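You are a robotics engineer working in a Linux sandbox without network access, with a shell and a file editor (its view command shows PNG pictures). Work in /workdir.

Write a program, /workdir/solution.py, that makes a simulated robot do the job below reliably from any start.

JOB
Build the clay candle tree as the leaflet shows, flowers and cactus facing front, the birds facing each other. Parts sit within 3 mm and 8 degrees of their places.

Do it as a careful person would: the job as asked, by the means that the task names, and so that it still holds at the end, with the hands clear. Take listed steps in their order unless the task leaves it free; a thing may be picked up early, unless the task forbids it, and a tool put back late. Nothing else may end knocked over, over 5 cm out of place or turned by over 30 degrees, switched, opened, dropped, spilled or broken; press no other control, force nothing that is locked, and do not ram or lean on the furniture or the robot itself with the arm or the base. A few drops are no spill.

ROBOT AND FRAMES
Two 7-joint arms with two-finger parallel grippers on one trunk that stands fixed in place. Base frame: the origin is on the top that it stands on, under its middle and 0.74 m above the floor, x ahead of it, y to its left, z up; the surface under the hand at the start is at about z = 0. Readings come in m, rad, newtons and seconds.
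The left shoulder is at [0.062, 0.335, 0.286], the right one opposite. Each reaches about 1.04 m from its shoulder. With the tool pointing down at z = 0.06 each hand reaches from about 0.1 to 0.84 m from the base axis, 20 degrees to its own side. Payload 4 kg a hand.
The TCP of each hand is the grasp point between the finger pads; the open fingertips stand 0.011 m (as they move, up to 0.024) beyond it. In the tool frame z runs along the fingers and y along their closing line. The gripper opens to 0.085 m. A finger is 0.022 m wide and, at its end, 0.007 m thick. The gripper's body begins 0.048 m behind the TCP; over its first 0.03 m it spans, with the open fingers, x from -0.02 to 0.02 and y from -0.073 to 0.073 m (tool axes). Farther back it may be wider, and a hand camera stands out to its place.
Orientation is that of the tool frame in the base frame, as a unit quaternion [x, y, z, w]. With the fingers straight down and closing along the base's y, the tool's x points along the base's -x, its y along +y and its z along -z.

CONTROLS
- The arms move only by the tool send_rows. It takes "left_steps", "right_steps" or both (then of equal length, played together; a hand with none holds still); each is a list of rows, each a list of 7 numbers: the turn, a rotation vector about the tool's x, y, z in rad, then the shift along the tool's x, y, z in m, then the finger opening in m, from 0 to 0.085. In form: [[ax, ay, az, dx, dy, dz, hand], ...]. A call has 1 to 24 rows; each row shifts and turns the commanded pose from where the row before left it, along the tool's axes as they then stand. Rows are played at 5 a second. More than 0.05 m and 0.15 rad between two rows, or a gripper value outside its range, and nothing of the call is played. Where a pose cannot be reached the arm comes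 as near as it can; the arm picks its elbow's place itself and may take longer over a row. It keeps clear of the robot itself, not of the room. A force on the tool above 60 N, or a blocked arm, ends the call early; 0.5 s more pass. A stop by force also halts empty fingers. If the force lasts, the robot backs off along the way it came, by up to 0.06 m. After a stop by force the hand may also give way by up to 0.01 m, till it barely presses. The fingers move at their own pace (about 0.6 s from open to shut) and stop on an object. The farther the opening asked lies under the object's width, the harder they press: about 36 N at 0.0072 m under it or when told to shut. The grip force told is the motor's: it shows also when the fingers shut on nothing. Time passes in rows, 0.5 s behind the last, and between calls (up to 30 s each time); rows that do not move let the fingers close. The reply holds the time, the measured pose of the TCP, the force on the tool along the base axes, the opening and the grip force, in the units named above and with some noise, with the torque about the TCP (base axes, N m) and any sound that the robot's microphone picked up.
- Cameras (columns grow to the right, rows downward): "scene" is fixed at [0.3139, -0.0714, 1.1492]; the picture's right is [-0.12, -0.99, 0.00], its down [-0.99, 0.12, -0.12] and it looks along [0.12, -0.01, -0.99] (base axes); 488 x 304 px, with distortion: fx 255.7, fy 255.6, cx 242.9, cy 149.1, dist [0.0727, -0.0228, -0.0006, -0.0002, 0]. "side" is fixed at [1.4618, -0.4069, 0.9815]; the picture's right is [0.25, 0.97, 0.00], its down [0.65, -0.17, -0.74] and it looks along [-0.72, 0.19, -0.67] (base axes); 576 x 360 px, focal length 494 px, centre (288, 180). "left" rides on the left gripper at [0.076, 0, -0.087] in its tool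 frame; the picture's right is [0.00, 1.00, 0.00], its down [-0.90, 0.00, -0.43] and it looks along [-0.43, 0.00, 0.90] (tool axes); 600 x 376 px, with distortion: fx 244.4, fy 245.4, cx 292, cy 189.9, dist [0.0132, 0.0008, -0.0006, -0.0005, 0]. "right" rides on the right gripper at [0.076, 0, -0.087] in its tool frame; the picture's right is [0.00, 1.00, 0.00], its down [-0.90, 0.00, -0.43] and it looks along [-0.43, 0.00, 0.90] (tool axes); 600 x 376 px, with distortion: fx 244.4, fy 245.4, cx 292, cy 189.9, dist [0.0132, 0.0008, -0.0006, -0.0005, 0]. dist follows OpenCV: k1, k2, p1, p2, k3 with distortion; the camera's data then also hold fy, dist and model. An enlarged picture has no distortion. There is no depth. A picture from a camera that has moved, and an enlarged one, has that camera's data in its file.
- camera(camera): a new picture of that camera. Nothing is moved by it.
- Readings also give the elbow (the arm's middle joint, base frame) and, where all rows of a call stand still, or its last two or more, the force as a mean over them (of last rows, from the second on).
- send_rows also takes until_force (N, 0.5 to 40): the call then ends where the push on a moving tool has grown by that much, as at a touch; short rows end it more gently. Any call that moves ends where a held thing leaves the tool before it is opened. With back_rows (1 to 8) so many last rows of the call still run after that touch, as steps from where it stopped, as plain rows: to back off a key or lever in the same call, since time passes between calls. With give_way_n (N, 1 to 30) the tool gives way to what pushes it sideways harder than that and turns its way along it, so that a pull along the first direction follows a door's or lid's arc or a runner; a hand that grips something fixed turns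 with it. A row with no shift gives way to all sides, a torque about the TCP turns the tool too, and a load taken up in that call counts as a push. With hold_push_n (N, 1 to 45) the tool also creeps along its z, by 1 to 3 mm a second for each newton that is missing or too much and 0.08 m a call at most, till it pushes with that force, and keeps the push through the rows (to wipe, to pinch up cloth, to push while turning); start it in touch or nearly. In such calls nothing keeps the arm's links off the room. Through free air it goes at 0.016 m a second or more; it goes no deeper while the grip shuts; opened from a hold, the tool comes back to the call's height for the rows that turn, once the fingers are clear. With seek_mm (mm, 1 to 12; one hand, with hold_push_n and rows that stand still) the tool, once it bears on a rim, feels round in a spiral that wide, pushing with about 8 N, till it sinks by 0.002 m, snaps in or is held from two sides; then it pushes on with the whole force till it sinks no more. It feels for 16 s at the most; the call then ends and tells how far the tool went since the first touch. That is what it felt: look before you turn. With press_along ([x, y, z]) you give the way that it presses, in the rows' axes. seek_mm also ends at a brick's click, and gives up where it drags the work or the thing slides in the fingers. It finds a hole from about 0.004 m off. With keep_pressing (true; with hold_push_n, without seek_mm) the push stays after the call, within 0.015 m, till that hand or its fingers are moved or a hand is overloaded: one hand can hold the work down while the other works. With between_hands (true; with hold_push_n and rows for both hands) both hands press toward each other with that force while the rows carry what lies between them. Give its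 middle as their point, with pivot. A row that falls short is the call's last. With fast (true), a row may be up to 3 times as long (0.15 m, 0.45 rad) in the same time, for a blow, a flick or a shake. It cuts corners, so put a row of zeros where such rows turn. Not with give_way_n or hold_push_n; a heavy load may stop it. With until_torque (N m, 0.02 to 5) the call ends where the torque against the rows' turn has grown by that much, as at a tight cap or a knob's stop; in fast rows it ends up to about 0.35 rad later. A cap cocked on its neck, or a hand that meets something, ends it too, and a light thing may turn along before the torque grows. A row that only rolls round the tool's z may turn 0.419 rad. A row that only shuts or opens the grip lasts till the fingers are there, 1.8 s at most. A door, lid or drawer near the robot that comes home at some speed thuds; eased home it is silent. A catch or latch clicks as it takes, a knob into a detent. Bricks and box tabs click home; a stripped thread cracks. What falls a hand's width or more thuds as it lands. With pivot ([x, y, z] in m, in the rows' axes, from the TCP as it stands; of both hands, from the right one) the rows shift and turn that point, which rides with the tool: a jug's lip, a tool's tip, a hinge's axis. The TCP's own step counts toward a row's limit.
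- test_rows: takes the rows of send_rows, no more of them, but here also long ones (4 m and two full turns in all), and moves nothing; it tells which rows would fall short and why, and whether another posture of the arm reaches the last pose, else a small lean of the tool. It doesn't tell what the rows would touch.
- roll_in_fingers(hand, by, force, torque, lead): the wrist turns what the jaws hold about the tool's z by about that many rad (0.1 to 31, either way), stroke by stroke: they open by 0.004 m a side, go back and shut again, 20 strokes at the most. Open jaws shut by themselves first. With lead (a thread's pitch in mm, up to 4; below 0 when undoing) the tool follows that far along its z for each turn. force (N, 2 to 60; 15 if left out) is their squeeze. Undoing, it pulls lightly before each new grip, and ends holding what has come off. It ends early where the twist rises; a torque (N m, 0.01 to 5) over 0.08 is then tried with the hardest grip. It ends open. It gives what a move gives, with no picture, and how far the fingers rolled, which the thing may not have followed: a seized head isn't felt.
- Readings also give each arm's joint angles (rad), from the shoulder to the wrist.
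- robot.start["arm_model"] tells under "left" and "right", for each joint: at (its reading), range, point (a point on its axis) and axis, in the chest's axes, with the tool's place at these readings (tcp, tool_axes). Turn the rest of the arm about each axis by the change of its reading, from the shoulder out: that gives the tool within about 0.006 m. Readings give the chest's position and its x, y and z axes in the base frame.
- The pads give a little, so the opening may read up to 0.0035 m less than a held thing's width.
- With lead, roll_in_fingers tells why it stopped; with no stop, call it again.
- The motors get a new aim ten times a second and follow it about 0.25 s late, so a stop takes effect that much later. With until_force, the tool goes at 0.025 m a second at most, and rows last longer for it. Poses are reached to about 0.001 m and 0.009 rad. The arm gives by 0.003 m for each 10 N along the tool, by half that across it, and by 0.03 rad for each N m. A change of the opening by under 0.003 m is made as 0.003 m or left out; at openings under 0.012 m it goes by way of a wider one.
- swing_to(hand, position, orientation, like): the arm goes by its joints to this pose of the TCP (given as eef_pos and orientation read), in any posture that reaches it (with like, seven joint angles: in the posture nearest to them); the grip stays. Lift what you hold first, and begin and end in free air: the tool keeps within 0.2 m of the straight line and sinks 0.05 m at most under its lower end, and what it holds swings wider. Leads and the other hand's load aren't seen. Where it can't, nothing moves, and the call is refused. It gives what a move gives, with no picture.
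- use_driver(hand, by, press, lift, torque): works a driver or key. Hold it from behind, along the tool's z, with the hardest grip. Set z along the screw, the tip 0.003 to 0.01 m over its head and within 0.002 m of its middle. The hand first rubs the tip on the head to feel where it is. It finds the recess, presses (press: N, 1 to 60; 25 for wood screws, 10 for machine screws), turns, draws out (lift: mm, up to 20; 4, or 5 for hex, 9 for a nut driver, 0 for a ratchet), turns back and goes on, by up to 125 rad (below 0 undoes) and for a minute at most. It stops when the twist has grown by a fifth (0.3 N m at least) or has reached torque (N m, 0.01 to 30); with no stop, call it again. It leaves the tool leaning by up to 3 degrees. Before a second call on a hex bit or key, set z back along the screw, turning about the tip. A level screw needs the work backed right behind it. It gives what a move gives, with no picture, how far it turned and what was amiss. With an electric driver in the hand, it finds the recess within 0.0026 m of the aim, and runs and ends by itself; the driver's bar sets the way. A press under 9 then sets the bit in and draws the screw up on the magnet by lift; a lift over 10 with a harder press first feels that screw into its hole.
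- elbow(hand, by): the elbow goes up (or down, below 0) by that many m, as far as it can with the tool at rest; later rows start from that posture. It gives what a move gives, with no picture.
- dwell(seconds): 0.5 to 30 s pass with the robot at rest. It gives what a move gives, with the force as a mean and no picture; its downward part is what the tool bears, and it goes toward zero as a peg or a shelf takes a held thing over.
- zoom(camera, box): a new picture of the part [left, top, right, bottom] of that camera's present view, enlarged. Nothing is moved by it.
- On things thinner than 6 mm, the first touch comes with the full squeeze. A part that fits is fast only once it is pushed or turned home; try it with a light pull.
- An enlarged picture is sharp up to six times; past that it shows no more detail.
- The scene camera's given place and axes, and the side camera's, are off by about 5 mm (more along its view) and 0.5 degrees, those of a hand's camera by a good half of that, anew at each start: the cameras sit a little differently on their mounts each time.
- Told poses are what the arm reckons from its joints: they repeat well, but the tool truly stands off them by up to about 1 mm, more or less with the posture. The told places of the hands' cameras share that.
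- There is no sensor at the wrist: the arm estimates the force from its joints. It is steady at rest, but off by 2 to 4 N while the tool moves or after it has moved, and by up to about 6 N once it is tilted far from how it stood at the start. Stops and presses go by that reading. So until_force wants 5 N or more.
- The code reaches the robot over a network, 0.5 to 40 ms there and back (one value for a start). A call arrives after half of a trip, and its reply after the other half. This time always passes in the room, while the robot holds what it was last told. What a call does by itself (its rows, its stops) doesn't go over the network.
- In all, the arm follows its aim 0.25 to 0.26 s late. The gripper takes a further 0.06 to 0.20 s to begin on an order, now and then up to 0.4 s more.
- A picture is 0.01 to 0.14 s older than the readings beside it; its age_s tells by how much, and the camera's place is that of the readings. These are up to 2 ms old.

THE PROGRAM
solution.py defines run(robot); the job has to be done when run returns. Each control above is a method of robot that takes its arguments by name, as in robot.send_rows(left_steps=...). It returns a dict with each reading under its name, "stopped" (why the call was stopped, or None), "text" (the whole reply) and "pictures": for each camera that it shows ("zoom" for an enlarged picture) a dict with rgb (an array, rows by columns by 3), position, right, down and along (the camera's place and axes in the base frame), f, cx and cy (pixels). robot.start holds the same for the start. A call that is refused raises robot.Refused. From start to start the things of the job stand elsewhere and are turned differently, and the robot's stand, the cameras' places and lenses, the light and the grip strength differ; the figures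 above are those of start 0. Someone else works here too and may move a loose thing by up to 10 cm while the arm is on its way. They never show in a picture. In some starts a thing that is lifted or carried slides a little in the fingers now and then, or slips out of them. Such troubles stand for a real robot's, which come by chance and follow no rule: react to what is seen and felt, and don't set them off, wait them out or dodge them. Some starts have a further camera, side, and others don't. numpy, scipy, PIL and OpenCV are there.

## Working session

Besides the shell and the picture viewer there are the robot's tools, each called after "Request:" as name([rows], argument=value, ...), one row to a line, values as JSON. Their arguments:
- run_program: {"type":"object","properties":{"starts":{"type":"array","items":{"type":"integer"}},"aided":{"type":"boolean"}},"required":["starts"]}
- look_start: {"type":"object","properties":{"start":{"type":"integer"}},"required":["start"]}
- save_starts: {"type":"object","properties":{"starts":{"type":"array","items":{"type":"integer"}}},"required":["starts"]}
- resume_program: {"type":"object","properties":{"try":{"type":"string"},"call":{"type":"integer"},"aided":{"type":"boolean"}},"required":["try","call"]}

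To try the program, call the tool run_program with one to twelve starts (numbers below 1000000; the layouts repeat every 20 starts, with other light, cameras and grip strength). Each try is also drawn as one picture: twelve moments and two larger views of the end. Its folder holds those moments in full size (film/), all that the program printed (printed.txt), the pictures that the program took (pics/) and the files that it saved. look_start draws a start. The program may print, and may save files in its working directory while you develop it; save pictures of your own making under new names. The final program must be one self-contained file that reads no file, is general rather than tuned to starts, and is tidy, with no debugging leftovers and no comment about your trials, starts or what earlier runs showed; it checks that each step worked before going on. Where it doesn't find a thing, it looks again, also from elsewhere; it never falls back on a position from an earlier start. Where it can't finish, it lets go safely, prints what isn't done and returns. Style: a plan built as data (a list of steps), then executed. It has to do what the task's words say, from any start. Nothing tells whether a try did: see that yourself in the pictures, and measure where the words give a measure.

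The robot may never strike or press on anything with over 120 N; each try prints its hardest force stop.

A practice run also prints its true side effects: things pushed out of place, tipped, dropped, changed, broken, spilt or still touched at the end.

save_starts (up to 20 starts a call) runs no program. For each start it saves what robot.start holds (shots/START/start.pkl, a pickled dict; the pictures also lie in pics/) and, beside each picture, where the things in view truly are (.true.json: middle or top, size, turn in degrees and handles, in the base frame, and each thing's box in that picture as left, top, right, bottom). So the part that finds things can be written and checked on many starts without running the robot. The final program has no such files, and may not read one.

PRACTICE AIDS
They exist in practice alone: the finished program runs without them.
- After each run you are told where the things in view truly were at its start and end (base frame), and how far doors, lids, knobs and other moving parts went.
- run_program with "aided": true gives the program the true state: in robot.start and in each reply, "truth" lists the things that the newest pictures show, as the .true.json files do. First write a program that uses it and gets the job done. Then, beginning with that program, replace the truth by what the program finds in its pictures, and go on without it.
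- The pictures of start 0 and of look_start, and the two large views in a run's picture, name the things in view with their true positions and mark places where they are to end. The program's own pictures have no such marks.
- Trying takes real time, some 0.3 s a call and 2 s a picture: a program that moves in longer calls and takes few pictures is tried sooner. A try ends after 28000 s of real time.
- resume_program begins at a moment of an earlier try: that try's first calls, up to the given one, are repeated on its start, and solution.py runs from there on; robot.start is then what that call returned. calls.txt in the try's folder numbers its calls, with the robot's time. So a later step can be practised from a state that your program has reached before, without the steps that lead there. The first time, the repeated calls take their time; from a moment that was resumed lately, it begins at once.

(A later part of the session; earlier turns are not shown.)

```bash
cd /workdir; cat src/70_paths.py src/80_body.py
```

```text
# ---------------------------------------------------------------- finding ways

MAST_POINTS, LEAFLET_POINTS = surface_points(MAST, 6 * MM), surface_points(LEAFLET, 6 * MM)
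TRAVEL_ROOM, LINK_ROOM, FINGER_ROOM = 0.022, 0.012, 2.5 * MM
ELBOWS = (0, 0.6, -0.6, 1.1, -1.1)
SCATTER = np.array([0.4, 0.3, 0.4, 0.3, 0.3, 0.3, 0.6])
MOST_TILT = 76 * DEG

# Balls that enclose an arm's links: between which two joints, how far along, and the radius.
LINK_BALLS = np.array([(1, 3, share, 0.058) for share in np.linspace(0.42, 0.88, 5)]
                      + [(3, 5, 0, 0.072), (5, 6, 0, 0.06), (5, 6, 0.3, 0.05), (5, 6, 0.55, 0.043)]
                      + [(3, 5, share, 0.055) for share in np.linspace(0.17, 0.85, 5)])
HAND_BALLS = np.array([(0, 0, -0.01), (0, 0, -0.08), (0.05, 0, -0.13)])


def link_balls(pivots):
    start, end = (pivots[:, LINK_BALLS[:, column].astype(int)] for column in (0, 1))
    return start + (end - start) * LINK_BALLS[:, 2:3]


class Obstacles:
    """A cloud of points, the table and the wall, to measure the room that is left to an arm."""

    def __init__(self, world, points):
        columns = [surface_points(arm.column(GUARD), 6 * MM) for arm in world.arms]
        leaflet = apply(world.leaflet, LEAFLET_POINTS)
        self.tree = cKDTree(np.concatenate([MAST_POINTS, leaflet, *columns, *points]), balanced_tree=False)
        self.level, self.backward = world.unexplored, world.table[:3, 1]
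        self.wall = world.table[:3, 3] @ self.backward + TABLE_SIZE[1] / 2 - 0.02

    @classmethod
    def of(cls, world, arm, other=True):
        """All that this arm and its load can run into, with or without the other arm."""
        others = [surface_points(second.links() + second.hand(), 10 * MM)
                  for second in world.arms if other and second is not arm]
        return cls(world, others + [part.points() for part in world.parts if part is not arm.load])

    def room(self, points, limit):
        near = self.tree.query(points, distance_upper_bound=limit)[0]
        return np.minimum(np.minimum(near, limit), self.wall - points @ self.backward)

    def link_room(self, pivots):
        return (self.room(link_balls(pivots), 0.12) - LINK_BALLS[:, 3]).min(1)

    def rooms(self, arm, postures, cloud):
        """The room around the links, and around, beneath and behind a cloud that moves with the tool."""
        tools, pivots, _ = arm.chain(postures)
        points = cloud @ tools[:, :3, :3].transpose(0, 2, 1) + tools[:, None, :3, 3]
        upper_arm = np.linalg.norm(points[:, ::5, None] - link_balls(pivots)[:, None, :5], axis=3)
        return np.stack([self.link_room(pivots), self.room(points, 0.03).min(1),
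                         points[..., 2].min(1) - self.level, upper_arm.min((1, 2)) - 0.065], 1)

    def allow(self, arm, postures):
        return (self.rooms(arm, postures, arm.cloud()) > TRAVEL_ROOM).all(1)


def route(arm, goal, obstacles):
    """Postures to swing through from where the arm stands to `goal`; none if there is no way."""
    cloud = arm.cloud()
    ends = np.array([arm.joints, goal])
    end_rooms = np.minimum(obstacles.rooms(arm, ends, cloud), TRAVEL_ROOM)
    end_tools = arm.chain(ends)[0]

    def free(postures):
        """Near the two ends, which may be tight, less room is asked for."""
        tools = arm.chain(postures)[0]
        away = np.linalg.norm(tools[:, None, :3, 3] - end_tools[:, :3, 3], axis=2)
        asked = (end_rooms - 0.15 * np.abs(end_rooms) - MM + 0.12 * away[..., None]).min(1)
        return (obstacles.rooms(arm, postures, cloud) > np.minimum(asked, TRAVEL_ROOM)).all(1)

    def free_between(one, other):
        count = 6 + int(np.abs(other - one) @ (60, 60, 35, 45, 25, 30, 12))
        postures = np.linspace(one, other, count)[1:-1]
        return all(free(postures[start::4]).all() for start in range(4))

    between = np.linspace(*ends, 5)
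    tools = arm.chain(between)[0]
    vias = [arm.solve(pose(UP * rise) @ tools, between) for rise in (0.04, 0.09, 0.16, 0.25, 0.35)]
    vias += [np.where((1, 0, 0, 0, 0, 0, 1), between, folded) for folded in FOLDED]
    vias = np.concatenate(vias)
    vias = vias[np.isfinite(vias[:, 0])]
    scattered = np.repeat(vias, 4, 0)
    scattered = np.r_[scattered, np.repeat(ends, 60, 0)]
    spread = np.where(np.arange(len(scattered)) < 4 * len(vias), 1, 0.35)[:, None] * SCATTER
    scattered += np.random.default_rng(len(arm.shunned)).normal(size=scattered.shape) * spread
    for nodes in (vias, np.r_[vias, scattered[arm.slack(scattered) > 0.1]]):
        nodes = np.r_[ends, nodes[free(nodes)]]
        costs, passed = effort(nodes[:, None], nodes) + 0.35, set()
        for _ in range(250):
            before, path = dijkstra(costs, indices=1, return_predecessors=True)[1], [0]
            while before[path[-1]] >= 0:
                path.append(before[path[-1]])
            if len(path) == 1:
                break
            for a, b in zip(path, path[1:]):
                if (a, b) not in passed and not free_between(nodes[a], nodes[b]):
                    costs[a, b] = costs[b, a] = 0
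                    break
                passed.add((a, b))
            else:
                return list(nodes[path[1:]])
    return []


def pointing_down(direction, tilt):
    """The tool's turn when it closes along `direction` and leans to its camera's side by `tilt`."""
    return yawed(direction - np.pi / 2) @ pose(turn=(0, np.pi, 0)) @ pose(turn=(0, -tilt, 0))


# The tool's pose in a part's frame. Holds with one key are the same to the part's symmetry.
Hold = namedtuple("Hold", "key tool width cost")

# The hand comes from `top`, where the arm has `posture`, down to `porch` and from there to `tool`.
Way = namedtuple("Way", "arm hold tool porch top posture cost")


@functools.cache
def holds_of(kind, grip=0):
    """The holds on a part that stands upright."""
    holds, (low, width, directions) = [], kind.grips[grip]
    for direction, tilt in itertools.product(directions, range(-50, 61, 10)):
        turn = pointing_down(direction * DEG, tilt * DEG)
        past_axis = (14 - 11 * abs(np.sin(tilt * DEG))) / np.cos(tilt * DEG)
        place = UP * (low + 14) + turn[:3, 2] * (past_axis - fingertip(width))
        key = (tilt, direction % (360 // kind.symmetry) if kind.symmetry else 0)
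        cost = (tilt / 22) ** 2 + 0.3 * (tilt < 0) + 0.8 * (kind.symmetry == 2 and direction % 90 > 0)
        holds.append(Hold(key, shifted(turn, place * MM), width, cost))
    return holds


def side_holds(kind, frame):
    """The holds on a part that has fallen over, with the camera toward the part's top."""
    (height, width), axis = kind.waist, frame[:3, 2]
    heading = np.arctan2(axis[1], axis[0])
    directions = np.multiply(ALL_ROUND, DEG) if axis[2] < -0.95 else heading + np.array([-90, 90]) * DEG
    holds, level = [], apply(frame, kind.points)[:, 2].min()
    for direction, tilt in itertools.product(directions, np.arange(-20, 51, 5) * DEG):
        turn = pointing_down(direction, tilt)
        tool = shifted(turn, apply(frame, UP * height * MM) - turn[:3, 2] * fingertip(width) * MM)
        past_axis = (apply(tool, pad_corners(width))[:, 2].min() - level - MM) / np.cos(tilt)
        slant = np.arccos(-turn[:3, 2] @ axis)
        if past_axis > 2 * MM and slant > 55 * DEG and turn[:3, 0] @ axis > 0.1:
            tool = inverse(frame) @ tool @ pose(UP * min(past_axis, 12 * MM))
            holds.append(Hold(len(holds), tool, width, ((slant / DEG - 70) / 12) ** 2))
    return holds


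def holds_now(arm, turns, width):
    """The hold that an arm has on its load, as it comes out in these turns (degrees) of the load."""
    return [Hold(None, yawed(turn * DEG) @ inverse(arm.in_hand), width, 0) for turn in turns]


class Site:
    """A part in some pose, and the ways in which a hand can get to it there and away again.

    The hand comes straight down, or down beside the part by `sidestep` and then in sideways.
    """

    def __init__(self, world, part, frame, holds, arms, depth=0.0, sidestep=0.0):
        self.frame, self.depth, self.holds, self.rooms, self.ways = frame, depth, holds, {}, []
        if not holds:
            return
        self.own = apply(frame, part.kind.points)
        self.tools = frame @ np.array([hold.tool for hold in holds])
        backward = unit((0.01 * self.tools[:, :3, 0] - self.tools[:, :3, 2]) * (1, 1, 0))
        self.porches = np.array([*map(shifted, self.tools, sidestep * (backward + UP / 4))])
        self.tops = raised(self.porches, max(depth + 0.025, np.ptp(self.own[:, 2]) + 0.02))
        self.pad_level = min(apply(tool, pad_corners(hold.width))[:, 2].min()
                             for tool, hold in zip(self.tools, holds))
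        others = np.concatenate([other.points() for other in world.parts if other is not part])
        points = np.r_[self.own, others]
        beneath = ((points[:, 2] < self.pad_level - 0.3 * MM)
                   & (np.linalg.norm(points[:, :2] - self.own[:, :2].mean(0), axis=1) < 0.06))
        self.obstacles = Obstacles(world, [points[~beneath]])
        self.beside = Obstacles(world, [others]) if sidestep else None
        for arm in arms:
            waiting = np.flatnonzero(-self.tools[:, 2, 2] > np.cos(MOST_TILT + 0.1))
            for elbow in ELBOWS:
                waiting = self.try_reaching(arm, waiting, elbow)

    def try_reaching(self, arm, waiting, elbow):
        """Notes the ways that work with this elbow and returns the holds that are still without."""
        if not len(waiting):
            return waiting
        low = arm.reach(self.tools[waiting], elbow)
        numbers, low = waiting[np.isfinite(low[:, 0])], low[np.isfinite(low[:, 0])]
        if not len(numbers):
            return waiting
        high = arm.solve(self.tops[numbers], low)
        good = effort(low, high) < 1.2
        for postures in (low, np.where(good[:, None], high, low)):
            good &= self.obstacles.link_room(arm.chain(postures)[1]) > LINK_ROOM
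        self.ways += [Way(arm, self.holds[n], self.tools[n], self.porches[n], self.tops[n], posture,
                          self.holds[n].cost / 2 + arm.strain(posture))
                      for n, posture in zip(numbers[good], high[good])]
        return np.setdiff1d(waiting, numbers[good])

    def room(self, way):
        """The least room that the opened hand has on its way, and the part if it goes sideways."""
        if id(way.hold) not in self.rooms:
            hand = apply(way.tool, hand_points(way.hold.width + OPENING_PLAY, 3.5))
            room = 0.008 if hand[:, 2].min() > max(self.pad_level - 2 * MM, 0.5 * MM) else 0
            for one, other in ((way.tool, way.porch), (way.porch, way.top)):
                count = 1 + int(np.ceil(gap_between(one, other)[0] / 0.008))
                for shift in np.linspace(one[:3, 3], other[:3, 3], count) - way.tool[:3, 3]:
                    if room > FINGER_ROOM:
                        room = self.obstacles.room(hand + shift, room).min()
                    if room > FINGER_ROOM and self.beside:
                        room = self.beside.room(self.own + shift, room).min()
            self.rooms[id(way.hold)] = room
        return self.rooms[id(way.hold)]

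    def tightness(self, way):
        """How poorly a way suits for lack of room, of a clear view on the part, or of a way up."""
        room = self.room(way)
        if room <= FINGER_ROOM:
            return np.inf
        eye = apply(way.tool, way.arm.mount[:3, 3])
        sight = np.linspace(eye, self.frame[:3, 3], 16)[:10] + UP * self.depth
        hidden = self.obstacles.room(sight, 0.007).min() < 0.007
        hand = apply(way.top, hand_points(way.hold.width, 8))
        roofed = self.obstacles.room(hand + UP * [[[0.04]], [[0.08]], [[0.14]]], 0.008).min() < 0.008
        return (max(0.0065 - room, 0) / 0.002) ** 2 + 3 * hidden + 2 * roofed


def best_ways(*sites):
    """One way for each site in turn, all with the same arm and hold; or None."""
    options = [(0.0, ())]
    for site in sites:
        alike = {}
        for way in site.ways:
            alike.setdefault((way.arm, way.hold.key), []).append(way)
        options = [(cost + way.cost + 0.4 * effort(ways[-1].posture if ways else way.arm.joints, way.posture),
                    ways + (way,))
                   for cost, ways in options
                   for way in (alike.get((ways[0].arm, ways[0].hold.key), []) if ways else site.ways)]
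    least, best = np.inf, None
    for cost, ways in sorted(options, key=lambda option: option[0]):
        for site, way in zip(sites[::-1], ways[::-1]):
            cost += site.tightness(way) if cost < least else 0
        if cost < least:
            least, best = cost, ways
    return best


def stands_for(world, arm):
    """Poses in which the load could be put on a free part of the table, the handiest first.

    It stands upright in them if the hand can lean that far.
    """
    part, tool = arm.load, inverse(arm.in_hand)
    excess = max(np.arccos(np.clip(-tool[2, 2], -1, 1)) - MOST_TILT, 0)
    rest = pose(turn=unit(np.cross(UP, tool[:3, 2])) * (excess > 5 * DEG) * excess)
    lowest = apply(rest @ tool, hand_points(arm.width, 3.5))[:, 2].min() - 1.5 * MM
    rest = raised(rest, -min(apply(rest, part.kind.points)[:, 2].min(), lowest))
    clouds = [other.points() for other in world.loose() + world.grown(PLAN).parts]
    standing = Obstacles(world, clouds).tree.data
    taken = cKDTree(standing[standing[:, 2] < 0.25, :2])
    options = []
    for x, y, turn in grid(np.arange(-12, 13) * 0.05, np.arange(-6, 7) * 0.05, np.arange(12) * 30 * DEG):
        frame = world.table @ pose((x, y, 0), UP * turn) @ rest
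        points = apply(frame, part.kind.points[::25])
        room = taken.query(points[:, :2], distance_upper_bound=0.08)[0].min()
        if room > 0.03 and world.over_table(points, 0.04).all():
            away = np.linalg.norm(frame[:3, 3] - world.built["foot"].pose[:3, 3])
            options.append((5 * away - 25 * min(room, 0.08), frame))
    costs, frames = map(np.array, zip(*options))
    postures = arm.reach(frames @ tool)
    costs = costs + 0.4 * effort(postures, arm.joints) + np.random.default_rng(0).random(len(costs))
    return frames[np.argsort(costs)[:np.isfinite(costs).sum()]]


# ---------------------------------------------------------------- moving and looking

class Setback(Exception):
    """Something went otherwise than planned, so the step has to be tried again."""


def arm_balls(arm, postures):
    tools, pivots, _ = arm.chain(np.array(postures))
    return np.concatenate([link_balls(pivots), [apply(tool, HAND_BALLS) for tool in tools]], 1)


def separation(arm, postures, places):
    """For each posture of an arm, about the gap that it leaves to balls of its size at these places."""
    return np.linalg.norm(arm_balls(arm, postures)[:, :, None] - places, axis=3).min((1, 2)) - 0.13


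class Body:
    """Carries out moves and takes pictures, keeping the arms' states up to date."""

    def __init__(self, robot):
        self.robot = robot
        self.arms = [Arm(side, robot.start) for side in ("left", "right")]
        self.world = World(self.arms)
        self.lenses = {name: View.of(picture) for name, picture in robot.start["pictures"].items()}

    def other(self, arm):
        return self.arms[arm is self.arms[0]]

    def forgive(self):
        for arm in self.arms:
            arm.shunned = []

    def heed(self, arm, aim, reply):
        """Reads a move's reply and tells why it was stopped, if it was."""
        for either in self.arms:
            either.read(reply)
        distance, angle = gap_between(aim, arm.tool)
        arm.aim = arm.tool if reply["stopped"] or distance > 2.5 * MM or angle > 0.03 else aim
        if arm.load:
            arm.load.pose = arm.tool @ arm.in_hand
            if arm.opening < LEAST_WIDTH:
                part, arm.load, self.world.upset = arm.load, None, True
                self.world.miss(part)
                if gap_between(flattened(part.pose), self.world.built["foot"].pose)[0] < 0.25:
                    self.world.doubt_all()
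                raise Setback("the part slipped out")
        return reply["stopped"]

    def follow(self, arm, tools, **options):
        """Sends the rows that lead through these tool poses."""
        for batch in itertools.batched(tools, 24):
            steps = [inverse(one) @ other for one, other in zip([arm.aim, *batch], batch)]
            rows = [np.r_[turn_vector(step), step[:3, 3], arm.asked].tolist() for step in steps]
            stopped = self.heed(arm, batch[-1], self.robot.send_rows(**{arm.side + "_steps": rows}, **options))
            if stopped:
                return stopped
        return None

    def straight(self, arm, tool, stride=0.02, **options):
        distance, angle = gap_between(arm.aim, tool)
        count = 1 + int(max(distance / stride, angle / 0.1))
        return self.follow(arm, [blend(arm.aim, tool, (n + 1) / count) for n in range(count)], **options)

    def settle(self, arm, tool):
        """Goes to a pose nearby through free air, and makes up for what the arm falls short by."""
        for _ in range(3):
            if self.straight(arm, tool):
                break
            if gap_between(arm.tool, tool)[0] < 1.3 * MM:
                return
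            arm.aim = arm.tool
        arm.shunned.append(arm.joints)
        raise Setback("the hand cannot get there")

    def rise(self, arm):
        """Takes a hand that is down among things up, the way it came."""
        porch, height, arm.porch, arm.clear_height = arm.porch, arm.clear_height, None, None
        if porch is not None:
            self.straight(arm, porch, 0.01)
        if height is not None and height > arm.aim[2, 3]:
            self.straight(arm, raised(arm.aim, height - arm.aim[2, 3]))

    def grip(self, arm, opening):
        if opening != arm.asked:
            arm.asked = opening
            self.follow(arm, [arm.aim])

    def swing(self, arm, goal):
        """Swings by the joints, in pieces that stay near enough to a straight line."""
        tools = arm.chain(np.linspace(arm.joints, goal, 3 + int(12 * effort(arm.joints, goal))))[0]
        way = tools[:, :3, 3]
        line = np.linspace(way[0], way[-1], len(way))
        if np.linalg.norm(way - line, axis=1).max() > 0.12 or way[:, 2].min() < line[:, 2].min() - 0.03:
            self.swing(arm, (arm.joints + goal) / 2)
            return self.swing(arm, goal)
        try:
            stopped = self.heed(arm, tools[-1], self.robot.swing_to(
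                hand=arm.side, position=way[-1].tolist(), like=goal.tolist(),
                orientation=Rotation.from_matrix(tools[-1, :3, :3]).as_quat().tolist()))
        except self.robot.Refused:
            stopped = self.follow(arm, arm.chain(np.linspace(arm.joints, goal, 2 * len(way)))[0][1:])
        if stopped:
            raise Setback("the arm was stopped on its way")

    def go(self, arm, goal, obstacles):
        path = route(arm, goal, obstacles)
        for posture in path:
            self.swing(arm, posture)
        return bool(path)

    def park(self, arm, gap, places):
        """Folds an arm away, if need be, to leave a gap to these places."""
        if arm.tool[2, 3] > 0.28 and separation(arm, [arm.joints], places)[0] > gap:
            return
        parked = np.array([(turn, *folded[1:6], arm.joints[6]) for folded in FOLDED
                           for turn in np.arange(-2.8, 2.9, 0.2)])
        obstacles = Obstacles.of(self.world, arm)
        parked = parked[obstacles.allow(arm, parked)]
        lack = np.maximum(gap + 0.05 - separation(arm, parked, places), 0)
        for goal in parked[np.argsort(effort(parked, arm.joints) + 20 * lack)[:4]]:
            if effort(arm.joints, goal) < 0.3 or self.go(arm, goal, obstacles):
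                return

    def travel(self, arm, goal, *later):
        """Brings an arm to a posture, with the other one out of its way there and `later`."""
        legs = [np.linspace(*ends, 5)[1:] for ends in itertools.pairwise([arm.joints, goal, *later])]
        for gap in (0.1, 0.3):
            self.park(self.other(arm), gap, arm_balls(arm, np.concatenate(legs)).reshape(-1, 3))
            if self.go(arm, goal, Obstacles.of(self.world, arm)):
                return
        arm.shunned.append(goal)
        raise Setback("there is no free way")

    def look_at(self, point, distance, arms, tilt=15, aside=0.0):
        """Brings a point into the picture of one of the arms, from a side it has not yet seen."""
        options = []
        for arm in arms:
            sight = arm.mount[:3, 3] + distance * arm.mount[:3, :3] @ unit(np.array([aside, -0.15, 1]))
            tools = np.array([pose(point) @ pointing_down(direction * DEG, tilt * DEG) @ pose(-sight)
                              for direction in ALL_ROUND])
            postures = arm.reach(tools)
            tools, postures = tools[np.isfinite(postures[:, 0])], postures[np.isfinite(postures[:, 0])]
            if len(postures):
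                free = Obstacles.of(self.world, arm, other=False).allow(arm, postures)
                earlier = [side for spot, side in arm.looks if np.linalg.norm(spot - point) < 0.1]
                for tool, posture in zip(tools[free], postures[free]):
                    sameness = sum(max(tool[:3, 1] @ side, 0) ** 2 for side in earlier)
                    cost = effort(arm.joints, posture) + 8 * sameness + arm.strain(posture)
                    options.append((cost, arm, posture))
        if not options:
            return None
        _, arm, posture = min(options, key=lambda option: option[0])
        self.travel(arm, posture)
        arm.looks.append((point, arm.tool[:3, 1]))
        return arm

    def camera_frame(self, camera):
        return next((arm.tool @ arm.mount for arm in self.arms if arm.side == camera), self.lenses[camera].frame)

    def view_of(self, camera, picture):
        view = View.of(picture, self.lenses[camera].grey, self.world.robot())
        view.frame = self.camera_frame(camera)
        return view

    def wide(self, camera, picture=None):
        """A whole picture, which also tells how this camera shows grey."""
        view = self.view_of(camera, picture or self.robot.camera(camera=camera)["pictures"][camera])
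        grey = self.world.table_colour(view)
        if grey is not None or view.grey is None:
            view.grey = self.lenses[camera].grey = np.median(view.rgb, (0, 1)) if grey is None else grey
        return view

    def enlarged(self, camera, points, most=6):
        """A picture that is enlarged as far as it still holds the points."""
        lens = self.lenses[camera]
        lens.frame = self.camera_frame(camera)
        pixels = np.clip(lens.project(points), 0, lens.size)
        half = lens.size / 2 * np.clip(((np.ptp(pixels, axis=0) + 16) / lens.size).max(), 1 / most, 1)
        middle = np.clip((pixels.min(0) + pixels.max(0)) / 2, half, lens.size - half)
        reply = self.robot.zoom(camera=camera, box=np.r_[middle - half, middle + half].round(2).tolist())
        return self.view_of(camera, reply["pictures"]["zoom"])
```

```bash
cd /workdir; cat src/90_builder.py; cat dev/hooks.py; cat dev/state.py; cat build.sh
```

```text
# ---------------------------------------------------------------- building

HOVER, DROP, SIDESTEP = 4 * MM, 0.3 * MM, 0.06
TRIES, ADJUSTMENTS, MOVES_ASIDE = 7, 2, 3

# Where a part is tried in turn if it does not go on: ahead and across (mm), and turned (degrees).
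PIN_PROBES = [(0, 0, 0), (1.8, 0, 0), (-1.8, 0, 0), (1, 1.6, 0), (-1, -1.6, 0), (-1, 1.6, 0), (1, -1.6, 0)]
ROD_PROBES = [(0, 0, 0), (0, 0, 5), (0, 0, -5), (1.5, 0, 10), (-1.5, 0, -10)]


class Builder:
    """Works through the plan."""

    def __init__(self, robot):
        self.body = Body(robot)
        self.eyes = Surveyor(self.body)
        self.world, self.arms = self.body.world, self.body.arms

    # ------------------------------------------------------------ taking

    def site_of(self, part, frame):
        """The site of a part that is to be taken: in its first grip and from above, if that leaves room."""
        choices = ([holds_of(part.kind, grip) for grip in range(len(part.kind.grips))]
                   if lean_of(frame) < 0.3 else [side_holds(part.kind, frame)])
        for holds, sidestep in itertools.product(choices, (0, SIDESTEP)):
            site = Site(self.world, part, frame, holds, self.arms, sidestep=sidestep)
            if best_ways(site):
                break
        return site

    def hemmed_in(self, part, frame):
        """Whether the growing tree will leave little room to take a part from this pose."""
        if lean_of(frame) > 0.3 or gap_between(frame, self.world.built["foot"].pose)[0] > 0.26:
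            return False
        turn = max(number for number, step in enumerate(PLAN) if step.kind is part.kind)
        site = Site(self.world.grown(PLAN[:turn]), part, frame, holds_of(part.kind), self.arms)
        ways = best_ways(site)
        return not ways or site.room(ways[0]) < FINGER_ROOM + 2 * MM

    def approach(self, part, *goal):
        """Brings an open hand over a part, in a hold that also suits the site of its `goal`."""
        arm = None
        for _ in range(5):
            ways = best_ways(self.site_of(part, part.pose), *goal)
            if not ways:
                raise Setback(f"there is no way to take the {part.kind.name}")
            way, opening = ways[0], (ways[0].hold.width + OPENING_PLAY) * MM
            if way.arm is arm and effort(arm.joints, way.posture) < 0.4:
                self.body.grip(arm, opening)
                self.body.settle(arm, way.top)
                return way
            arm = way.arm
            self.body.grip(arm, min(opening, arm.asked))
            self.body.travel(arm, *[way.posture for way in ways])
            self.body.grip(arm, opening)
            self.eyes.relocate(arm, part)
        raise Setback(f"the {part.kind.name} does not keep still")

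    def pinch(self, part, *goal):
        """Closes a hand on a part and returns its arm."""
        way = self.approach(part, *goal)
        arm = way.arm
        arm.width, arm.clear_height = way.hold.width, arm.aim[2, 3]
        stopped = self.body.straight(arm, way.porch, until_force=8)
        if not stopped and gap_between(way.porch, way.tool)[0] > MM:
            arm.porch, stopped = way.porch, self.body.straight(arm, way.tool, until_force=8)
        if not stopped and gap_between(arm.tool, way.tool)[0] < 4 * MM:
            self.body.grip(arm, 0)
            if abs(arm.opening - arm.width * MM) < 4 * MM and self.eyes.note_load(arm, part):
                return arm
        arm.shunned.append(way.posture)
        self.let_go(arm, arm.width)
        raise Setback(f"the fingers did not get hold of the {part.kind.name}")

    def pick(self, part, *goal):
        arm = self.pinch(part, *goal)
        arm.load = part
        self.body.rise(arm)
        return arm

    def let_go(self, arm, width):
        arm.load = None
        self.body.grip(arm, (width + OPENING_PLAY) * MM)
        self.body.rise(arm)

    # ------------------------------------------------------------ setting down

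    def bring(self, arm, frame, turns, width, depth=0.0):
        """Takes the load to high over a pose, in one of these turns, however it slides on the way.

        The result tells whether it is still known how the load sits in the fingers.
        """
        for _ in range(3):
            planned = arm.in_hand
            ways = best_ways(Site(self.world, arm.load, frame, holds_now(arm, turns, width), [arm], depth))
            if not ways:
                raise Setback(f"there is no way to set the {arm.load.kind.name} down")
            self.body.travel(arm, ways[0].posture)
            known = self.eyes.check_load(arm)
            if np.less(gap_between(planned, arm.in_hand), (2.5 * MM, 4 * DEG)).all():
                break
        arm.clear_height = arm.aim[2, 3]
        return known

    def put_down(self, arm, *goal):
        """Sets the load on a free part of the table, so that it can be taken from there to `goal`."""
        part = arm.load
        width = min(np.ptp(apply(arm.in_hand, part.kind.points)[:, 1]) / MM, 72)
        for frame in stands_for(self.world, arm)[:40]:
            ways = best_ways(Site(self.world, part, frame, holds_now(arm, [0], width), [arm]))
            if ways and not arm.mistrust(ways[0].posture) and not self.hemmed_in(part, frame):
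                if best_ways(self.site_of(part, frame), *(goal if lean_of(frame) < 0.3 else ())):
                    break
        else:
            raise Setback(f"there is no place for the {part.kind.name}")
        self.bring(arm, frame, [0], width)
        self.world.notice(self.body.wide(arm.side))
        others = Obstacles(self.world, [other.points() for other in self.world.parts if other is not part])
        if others.room(apply(frame, part.kind.points), 0.01).min() < 0.01:
            raise Setback("the place is taken")
        tool = frame @ inverse(arm.in_hand)
        self.body.settle(arm, raised(tool, arm.clear_height - tool[2, 3]))
        self.body.straight(arm, tool, 4 * MM, until_force=7)
        self.world.upset |= not part.upright()
        part.worth = 0
        self.let_go(arm, width)
        self.eyes.relocate(arm, part)

    def over_seat(self, arm, height, probe=(0, 0, 0)):
        """The pose of the tool that holds the load so high over its seat."""
        part, (*aside, turn) = arm.load, probe
        frame = part.kind.nearest_alike(self.world.seat(part.step), part.pose) @ pose(UP * height, UP * turn * DEG)
        return shifted(frame @ inverse(arm.in_hand), level_with(arm.tool)[:3, :2] @ aside * MM)

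    def lower(self, arm, probe):
        """Lowers the load onto its seat, and tells whether it got there.

        Far out on the long bough it may press only lightly, or the tree would tip.
        """
        part, depth = arm.load, arm.load.step.depth * MM
        seat = self.world.seat(part.step)
        far_out = np.linalg.norm((seat - self.world.built["foot"].pose)[:2, 3]) > 0.12
        height = depth
        for _ in range(5):
            entering = depth - height < 0.02 < depth - 0.01
            goal = self.over_seat(arm, depth - 0.024 if entering else DROP, probe)
            stride = 1.5 * MM if depth - height < 0.02 else 4 * MM
            stopped = self.body.straight(arm, goal, stride, until_force=5 if far_out else 8)
            before, height = height, apply(inverse(seat), part.pose[:3, 3])[2]
            if height < 4 * MM:
                return not (far_out and self.eyes.bough_yields(arm))
            if stopped and (height > depth - 6 * MM or before - height < 2.5 * MM):
                break
        return False

    def seat_load(self, arm):
        """Measures the tree and the load against each other, and sets the load on its seat."""
        part, step = arm.load, arm.load.step
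        base, depth = self.world.built[step.base], step.depth * MM
        overview = self.eyes.past_load(arm, np.r_[base.points(), self.world.built["foot"].points()])
        self.eyes.measure_tree([overview], base)
        self.world.notice(overview)
        for probe in ROD_PROBES if depth > 0.02 else PIN_PROBES:
            self.body.settle(arm, self.over_seat(arm, depth + HOVER))
            if not self.eyes.check_load(arm):
                break
            near = base.points()[np.linalg.norm(base.points() - part.pose[:3, 3], axis=1) < 0.04]
            self.eyes.measure_tree([overview, self.eyes.past_load(arm, np.r_[part.points(), near])], base)
            self.body.settle(arm, self.over_seat(arm, depth + HOVER / 2, probe))
            if self.lower(arm, probe):
                self.eyes.check_load(arm)
                return
            self.body.straight(arm, self.over_seat(arm, depth + HOVER, probe))
        raise Setback(f"the {part.kind.name} does not go on")

    def leave_straight(self, arm, part):
        """Leads a seated part, and with it the bough under it, to where it belongs, and lets go."""
        change = self.world.straightening(part)
        if gap_between(part.pose, change @ part.pose)[0] < 0.7 * MM:
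            change = np.eye(4)
        frame = change @ part.pose @ yawed(-self.world.off_turn(part))
        if not np.less(gap_between(part.pose, frame), (0.7 * MM, 1.5 * DEG)).all():
            self.body.straight(arm, frame @ inverse(part.pose) @ arm.aim, 2 * MM, until_force=8)
            self.world.move(part.base, change @ part.base.pose)
            self.world.move(part, frame)
        self.let_go(arm, arm.width)
        part.state = DOUBTFUL
        self.eyes.judge(part, self.body.enlarged(arm.side, part.points(), 4))
        part.state = RIGHT if part.state == RIGHT else DOUBTFUL

    def place(self, arm, step):
        part, symmetry = arm.load, step.kind.symmetry
        turns = range(0, 360, 360 // symmetry if symmetry else 15)
        part.step = step
        if not self.bring(arm, self.world.seat(step), turns, arm.width, step.depth * MM):
            raise Setback(f"the {part.kind.name} has shifted too far in the fingers")
        try:
            self.seat_load(arm)
        except Setback:
            if arm.load is None:  # it has slipped out right over its seat, and may well be on it
                self.world.parts.append(self.world.missed.pop())
                self.world.build_in(part, step)
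            raise
        arm.load = None
        self.world.build_in(part, step)
        self.leave_straight(arm, part)

    # ------------------------------------------------------------ the work

    def add(self, step):
        """Builds a step's part in; or first stands one up anew, if none can go straight there."""
        self.eyes.search(step.kind)
        seat = self.world.seat(step)
        parts = sorted(self.world.loose(step.kind), key=lambda part: gap_between(part.pose, seat)[0])
        options = []
        for part in parts:
            site = self.site_of(part, part.pose)
            goal = Site(self.world, part, seat, holds_of(step.kind), self.arms, step.depth * MM)
            if part.upright() and best_ways(site, goal):
                return self.place(self.pick(part, goal), step)
            options.append((part, site, goal))
        for part, site, goal in options:
            if best_ways(site) and best_ways(goal):
                return self.put_down(self.pick(part), goal)
        return self.make_room(part, part.pose if best_ways(goal) else seat, part)

    def make_room(self, part, frame, kept=None):
        """Moves away the loose part, other than `kept`, that stands nearest to a pose of this one."""
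        own = cKDTree(apply(frame, part.kind.points))
        gaps = {other: own.query(other.points())[0].min() for other in self.world.loose() if other is not kept}
        for other in sorted(gaps, key=gaps.get):
            if gaps[other] < 0.06 and best_ways(self.site_of(other, other.pose)):
                return self.put_down(self.pick(other))
        self.eyes.explore(part.middle(), 0.28, self.arms)
        raise Setback(f"there is no room to move the {part.kind.name}")

    def in_the_way(self):
        """The parts to be moved before the long bough goes on, as they could hardly be taken later."""
        later = {step.kind for step in PLAN if step.base != "foot" or step.place[2] > TRUNK_TOP}
        return [part for part in self.world.loose() if "long bough" not in self.world.built
                and part.kind in later and part.worth > GOOD_WORTH and self.hemmed_in(part, part.pose)]

    def adjust(self, step):
        part = self.world.built[step.name]
        self.leave_straight(self.pinch(part), part)
        self.world.doubt_all()

    def clear_up(self):
        """Deals with all that an earlier setback has left behind."""
        for arm in self.arms:
            self.body.rise(arm)
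        if self.world.tree_astray:
            self.eyes.find_tree()
        for arm in self.arms:
            if arm.load:
                self.put_down(arm)
        self.eyes.look_for_missed()

    def attempt(self, action, *arguments):
        """Carries out an action and tells whether it went without a setback."""
        try:
            action(*arguments)
        except (Setback, self.body.robot.Refused) as setback:
            print(f"setback: {setback}")
            return False
        return True

    def work(self):
        """Takes the first step that is not done, again and again, and at last looks over the whole tree."""
        tries, adjusted, reviewed = Counter(), Counter(), False
        if not any(self.attempt(self.eyes.get_ready) for _ in range(TRIES)):
            return
        while any(self.attempt(self.clear_up) for _ in range(TRIES)):
            built = self.world.built
            step = next((step for step in PLAN if step.name not in built
                         or built[step.name].state == CROOKED and adjusted[step.name] < ADJUSTMENTS), None)
            if step is None and reviewed or step and tries[step.name] == TRIES:
                return
            part = next((part for part in self.in_the_way() if tries[part] < MOVES_ASIDE), None)
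            if step is None:
                self.world.doubt_all()
                reviewed = True
            elif part:
                tries[part] += 1
                self.attempt(self.make_room, part, part.pose)
            elif step.name in built:
                adjusted[step.name] += 1
                self.attempt(self.adjust, step)
            else:
                tries[step.name] += 1
                if self.attempt(self.add, step):
                    self.body.forgive()

    def withdraw(self):
        for arm in self.arms:
            self.body.rise(arm)
            if arm.load:
                self.put_down(arm)
            if self.world.built:
                self.body.park(arm, 0.05, np.array([part.middle() for part in self.world.built.values()]))


def run(robot):
    builder = Builder(robot)
    builder.work()
    builder.attempt(builder.withdraw)
    built = builder.world.built
    undone = [step.name for step in PLAN if step.name not in built or built[step.name].state != RIGHT]
    print("not done: " + ", ".join(undone) if undone else "the candle tree is built")


# ================= development instrumentation (not part of the final program)
import time as _time, pickle as _pickle, traceback as _tb
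_FITS = []
_ST = {"n": 0, "t": 0.0, "pics": 0, "truth": None}
_T0 = _time.process_time()


def _f(x, d=1):
    return np.array2string(np.round(np.asarray(x, float), d), separator=",", suppress_small=True, max_line_width=300).replace(" ", "")


def _log(*a):
    line = f"{_ST['n']:4d} {_ST['t']:6.1f} " + " ".join(str(x) for x in a)
    with open("log.txt", "a") as f:
        f.write(line + "\n")


def _d(a, b):
    c = inverse(a) @ b
    return _f(c[:3, 3] / MM) + _f(turn_vector(c) / DEG)


def _events(old, new):
    if len(old) != len(new) or [t["name"] for t in old] != [t["name"] for t in new]:
        return
    loads = [a.load.middle() for a in _ST.get("arms", []) if a.load]
    for a, b in zip(old, new):
        d = np.linalg.norm(np.subtract(a["centre"], b["centre"]))
        if (d > 0.004 or abs(a["tilt"] - b["tilt"]) > 5) and not any(np.linalg.norm(m - a["centre"]) < 0.012 for m in loads):
            _log("EVENT", a["name"], _f(np.multiply(a["centre"], 1000), 0), "->", _f(np.multiply(b["centre"], 1000), 0), "yaw", a["yaw"], b["yaw"], "tilt", b["tilt"])


def _true(part):
    pts = part.kind.points
    mid = apply(part.pose, (pts.min(0) + pts.max(0)) / 2 * (part.kind is BIRD, 0, 0) + UP * _HEIGHT.get(part.kind, part.kind.height) / 2)
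    t = min(_ST["truth"] or [{"centre": (9, 9, 9)}], key=lambda t: np.linalg.norm(t["centre"] - mid))
    if np.linalg.norm(t["centre"] - mid) > 0.015:
        return "-"
    sym = part.kind.symmetry
    return _f((t["centre"] - mid) / MM) + (" yaw %.1f" % wrap(t["yaw"] - yaw_of(part.pose) / DEG, 360 / sym) if sym else "") + f" tilt {t['tilt']}"


_HEIGHT = {}


class _Proxy:
    def __init__(self, robot):
        self._r, self.start, self.Refused, self.replies = robot, robot.start, robot.Refused, []

    def __getattr__(self, name):
        def call(**kw):
            try:
                r = getattr(self._r, name)(**kw)
            except self.Refused as e:
                _log("REFUSED", name, str(e)[:200])
                self.replies.append((name, kw, str(e)))
                raise
            _ST["n"] += 1
            _ST["t"] = r.get("t", _ST["t"])
            if r.get("truth"):
                _events(_ST["truth"] or [], r["truth"])
                _ST["truth"] = r["truth"]
            self.replies.append((name, kw, {k: v for k, v in r.items() if k != "pictures"}))
            if r.get("stopped"):
                _log("STOPPED", name, r["stopped"])
            return r
        return call


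def _wrap(cls, name, after=None, before=None):
    old = getattr(cls, name)

    def new(self, *a, **k):
        keep = before(self, *a, **k) if before else None
        out = old(self, *a, **k)
        if after:
            after(self, keep, out, *a, **k)
        return out
    setattr(cls, name, new)


def _overlay(view, solids, others, name):
    im = np.ascontiguousarray(view.rgb[..., ::-1].astype(np.uint8))
    e = outline(view, solids, others)
    if e:
        im[:] = (255 * (im / 255.0) ** 0.6).astype(np.uint8)
        px = view.project(e.points)
        sc = view.focal / np.median(view.local(e.points)[:, 2]) * MM
        off, plain = find_edges(view, e, px, max(2, int(sc)), int(2.5 + 0.4 * sc))
        for (x, y), o, p in zip(px.astype(int), off, plain):
            im[max(y, 0), max(x, 0)] = (0, 255, 255) if p > 0.3 and abs(o) < np.hypot(1, 0.5 * sc) else (0, 0, 255) if p > 0.3 else (255, 0, 0)
    cv2.imwrite(name, im, [cv2.IMWRITE_JPEG_QUALITY, 92])


_refine = refine


def refine(views, solids, guess, free, others=(), reaches=(4, 2, 1), mount_free=np.zeros((0, 6)), **k):
    fit = _refine(views, solids, guess, free, others, reaches, mount_free, **k)
    name = next((kind.name for kind in KIT if kind.solids[0] is solids[0]), "?")
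    _log("  fit", name, len(views), "agree %.2f" % fit.agreement, "moved", _d(guess, fit.pose),
         "at", _f(fit.pose[:3, 3] / MM), "yaw %.1f lean %.1f" % (yaw_of(fit.pose) / DEG, lean_of(fit.pose) / DEG),
         *(["mount", _d(np.eye(4), fit.mount)] if len(mount_free) else []))
    _FITS.append((_ST["n"], name, [(v.frame, v.focal, v.centre, v.size, v.grey, [tuple(s) for s in v.robot], getattr(v, "call", None)) for v in views], [tuple(s) for s in solids], guess, free, [tuple(s) for s in others], reaches, fit.pose, fit.agreement))
    if views:
        _overlay(views[-1].moved(fit.mount), turned(solids, fit.pose), others, _ST.get("dir", "") + f"ov_{_ST['n']:04d}_{name.replace(' ', '_')}.jpg")
    return fit


_wrap(Body, "straight", lambda s, k, out, arm, tool, *a, **kw: _log("  straight", arm.side[0], "%.1f" % (k / MM), "err", _f((arm.tool - tool)[:3, 3] / MM), _f(turn_vector(arm.tool @ inverse(tool)) / DEG), "F", _f(arm.force), kw or ""),
      lambda s, arm, tool, *a, **kw: gap_between(arm.tool, tool)[0])
_wrap(Body, "view_of", lambda s, k, out, *a: setattr(out, "call", _ST["n"]))
_wrap(Body, "grip", lambda s, k, out, arm, o: _log("  grip", arm.side[0], o, "->", arm.opening, "drift", _d(k, arm.tool)), lambda s, arm, o: arm.tool)
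_wrap(Body, "swing", lambda s, k, out, arm, goal: _log("  swing", arm.side[0], _f(goal, 2), "off %.2f" % np.abs(goal - arm.joints).max(), _f(arm.tool[:3, 3] / MM, 0)))
def _desc(p):
    return f"{p.kind.name.replace(' ', '_')}{_f(p.pose[:2, 3] / MM, 0).replace('.', '')}{p.worth:.2f}" + ("L" if lean_of(p.pose) > 0.3 else "")


def _noticed(s, k, out, *a, **kw):
    old = {p: (kind, at, d) for p, kind, at, d in k}
    news = ["-" + d for p, (_, _, d) in old.items() if p not in s.parts]
    news += [("~" if p in old else "+") + _desc(p) for p in s.parts if p not in old or old[p][0] is not p.kind or np.linalg.norm(old[p][1] - p.pose[:3, 3]) > 0.012]
    if news:
        _log("  notice", *news)


_wrap(World, "notice", _noticed, lambda s, *a, **kw: [(p, p.kind, p.pose[:3, 3].copy(), _desc(p)) for p in s.parts])
_wrap(Surveyor, "get_ready", lambda s, k, out: _log("READY", len(s.world.parts), *sorted(map(_desc, s.world.parts))))
_wrap(World, "find_furniture", lambda s, k, out, *a: _log("  furniture", _f(s.table[:2, 3] / MM, 0), "%.0f" % (yaw_of(s.table) / DEG), _f(s.leaflet[:2, 3] / MM, 0), "%.0f" % (yaw_of(s.leaflet) / DEG)))
_wrap(Builder, "add", before=lambda s, step: _log("STEP", step.name, "cpu %.0f" % (_time.process_time() - _T0)))
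_wrap(Builder, "make_room", before=lambda s, part, f, *k: _log("NOTE make_room", _desc(part), len(k)))
_wrap(Builder, "adjust", before=lambda s, step: _log("NOTE adjust", step.name))
_wrap(Builder, "put_down", before=lambda s, arm, *g: _log("NOTE put_down", arm.load.kind.name, len(g)))
_wrap(Surveyor, "review", before=lambda s: (lambda d: d and _log("NOTE review", *(d if len(d) < 3 else [len(d)])))([p.step.name for p in s.world.built.values() if p.state == DOUBTFUL]))
_wrap(Surveyor, "judge", lambda s, k, out, part, view: _log("  judge", part.step.name, part.state, _d(part.kind.nearest_alike(s.world.seat(part.step), part.pose), part.pose), "sway %.1f" % (gap_between(part.pose, s.world.straightening(part) @ part.pose)[0] / MM), "true", _true(part)))
_wrap(Surveyor, "bough_yields", lambda s, k, out, arm: out and _log("NOTE bough yields"))
_wrap(World, "miss", before=lambda s, part: _log("NOTE miss", _desc(part)))
_wrap(Surveyor, "calibrate", lambda s, k, out, arm: _log("CALIBRATED", arm.side, _d(k, arm.mount), _f(arm.mount[:3, 3] / MM)), lambda s, arm: arm.mount)
_wrap(Surveyor, "check_load", lambda s, k, out, arm, *a: _log("  in hand", _f(arm.in_hand[:3, 3] / MM), "change", _d(k, arm.in_hand), "true", _true(arm.load), "foot", _true(s.world.built["foot"]), "alike %.2f" % _ST["alike"]), lambda s, arm, *a: arm.in_hand)
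_wrap(Builder, "place", lambda s, k, out, arm, step, *a: _log("PLACED", step.name, "true", _true(s.world.built[step.name]), "base", _true(s.world.built[step.base])))
_wrap(Builder, "lower", lambda s, k, out, arm, probe: _log("  lowered", out, probe, "height %.1f" % (apply(inverse(s.world.seat(arm.load.step)), arm.load.pose[:3, 3])[2] / MM)))
_slide_between = slide_between


def slide_between(*a):
    out = _slide_between(*a)
    _ST["alike"] = out[1]
    return out


_wrap(Body, "__init__", lambda s, *a: _ST.update(arms=s.arms))
_init = Setback.__init__


def _setback(self, *a):
    _log("SETBACK", *a)
    _init(self, *a)


Setback.__init__ = _setback
_run = run


def run(robot):
    proxy = _Proxy(robot)
    try:
        _run(proxy)
    except Exception:
        _log(_tb.format_exc())
        print(_tb.format_exc()[-1500:])
    else:
        print(" " * 3000)
    _log("END cpu %.0f" % (_time.process_time() - _T0))
    _pickle.dump(_FITS, open("fits.pkl", "wb"))
    _pickle.dump(proxy.replies, open("replies.pkl", "wb"))
    _pickle.dump({k: v for k, v in robot.start.items() if k != "pictures"}, open("start.pkl", "wb"))

def _dump_state(body):
    w = body.world
    parts = list(w.parts) + [p for p in w.missed if p not in w.parts]
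    def num(p): return None if p is None else parts.index(p) if p in parts else None
    def view(v): return (v.frame, v.focal, v.centre, v.size, v.rgb.astype(np.uint8), v.grey, [tuple(s) for s in v.robot])
    arms = []
    for a in body.arms:
        d = dict(a.__dict__); d["load"] = num(a.load)
        d["as_taken"] = a.as_taken and a.load and (view(a.as_taken[0]), *a.as_taken[1:])
        arms.append(d)
    return dict(parts=[(p.kind.name, p.pose, p.worth, num(p.base), p.step and p.step.name, p.state) for p in parts], n=len(w.parts),
                built={k: num(p) for k, p in w.built.items()}, missed=[num(p) for p in w.missed], arms=arms,
                world={k: getattr(w, k) for k in ("table", "leaflet", "upset", "tree_astray", "unexplored")},
                lenses={k: (v.frame, v.focal, v.centre, v.size, v.grey) for k, v in body.lenses.items()})


def _load_state(body, s):
    kinds, steps, w = {k.name: k for k in KIT}, {t.name: t for t in PLAN}, body.world
    parts = [Part(kinds[k], f, worth) for k, f, worth, *_ in s["parts"]]
    for p, (_, _, _, base, step, state) in zip(parts, s["parts"]):
        p.base, p.step, p.state = None if base is None else parts[base], steps.get(step), state
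    w.parts, w.built, w.missed = parts[:s["n"]], {k: parts[n] for k, n in s["built"].items()}, [parts[n] for n in s["missed"]]
    w.__dict__.update(s["world"])
    for a, d in zip(body.arms, s["arms"]):
        a.__dict__.update(d)
        a.shunned, a.looks = list(a.shunned), list(a.looks)
        a.load = None if d["load"] is None else parts[d["load"]]
        if d["as_taken"]:
            (fr, fo, c, sz, rgb, g, rob), *rest = d["as_taken"]
            a.as_taken = (View(fr, fo, c, sz, rgb.astype(np.float32), g, [Solid(*q) for q in rob]), *rest)
    for k, (fr, fo, c, sz, g) in s["lenses"].items():
        body.lenses[k] = View(fr, fo, c, sz, None, g)
#!/bin/bash
# build.sh [final] [extra python appended]
cd /workdir
cat src/*.py > solution.py
if [ "$1" != final ]; then cat dev/hooks.py >> solution.py; [ -n "$1" ] && printf '\n%s\n' "$1" >> solution.py; fi
python3 -c "exec(open('solution.py').read())" && wc -l solution.py
```

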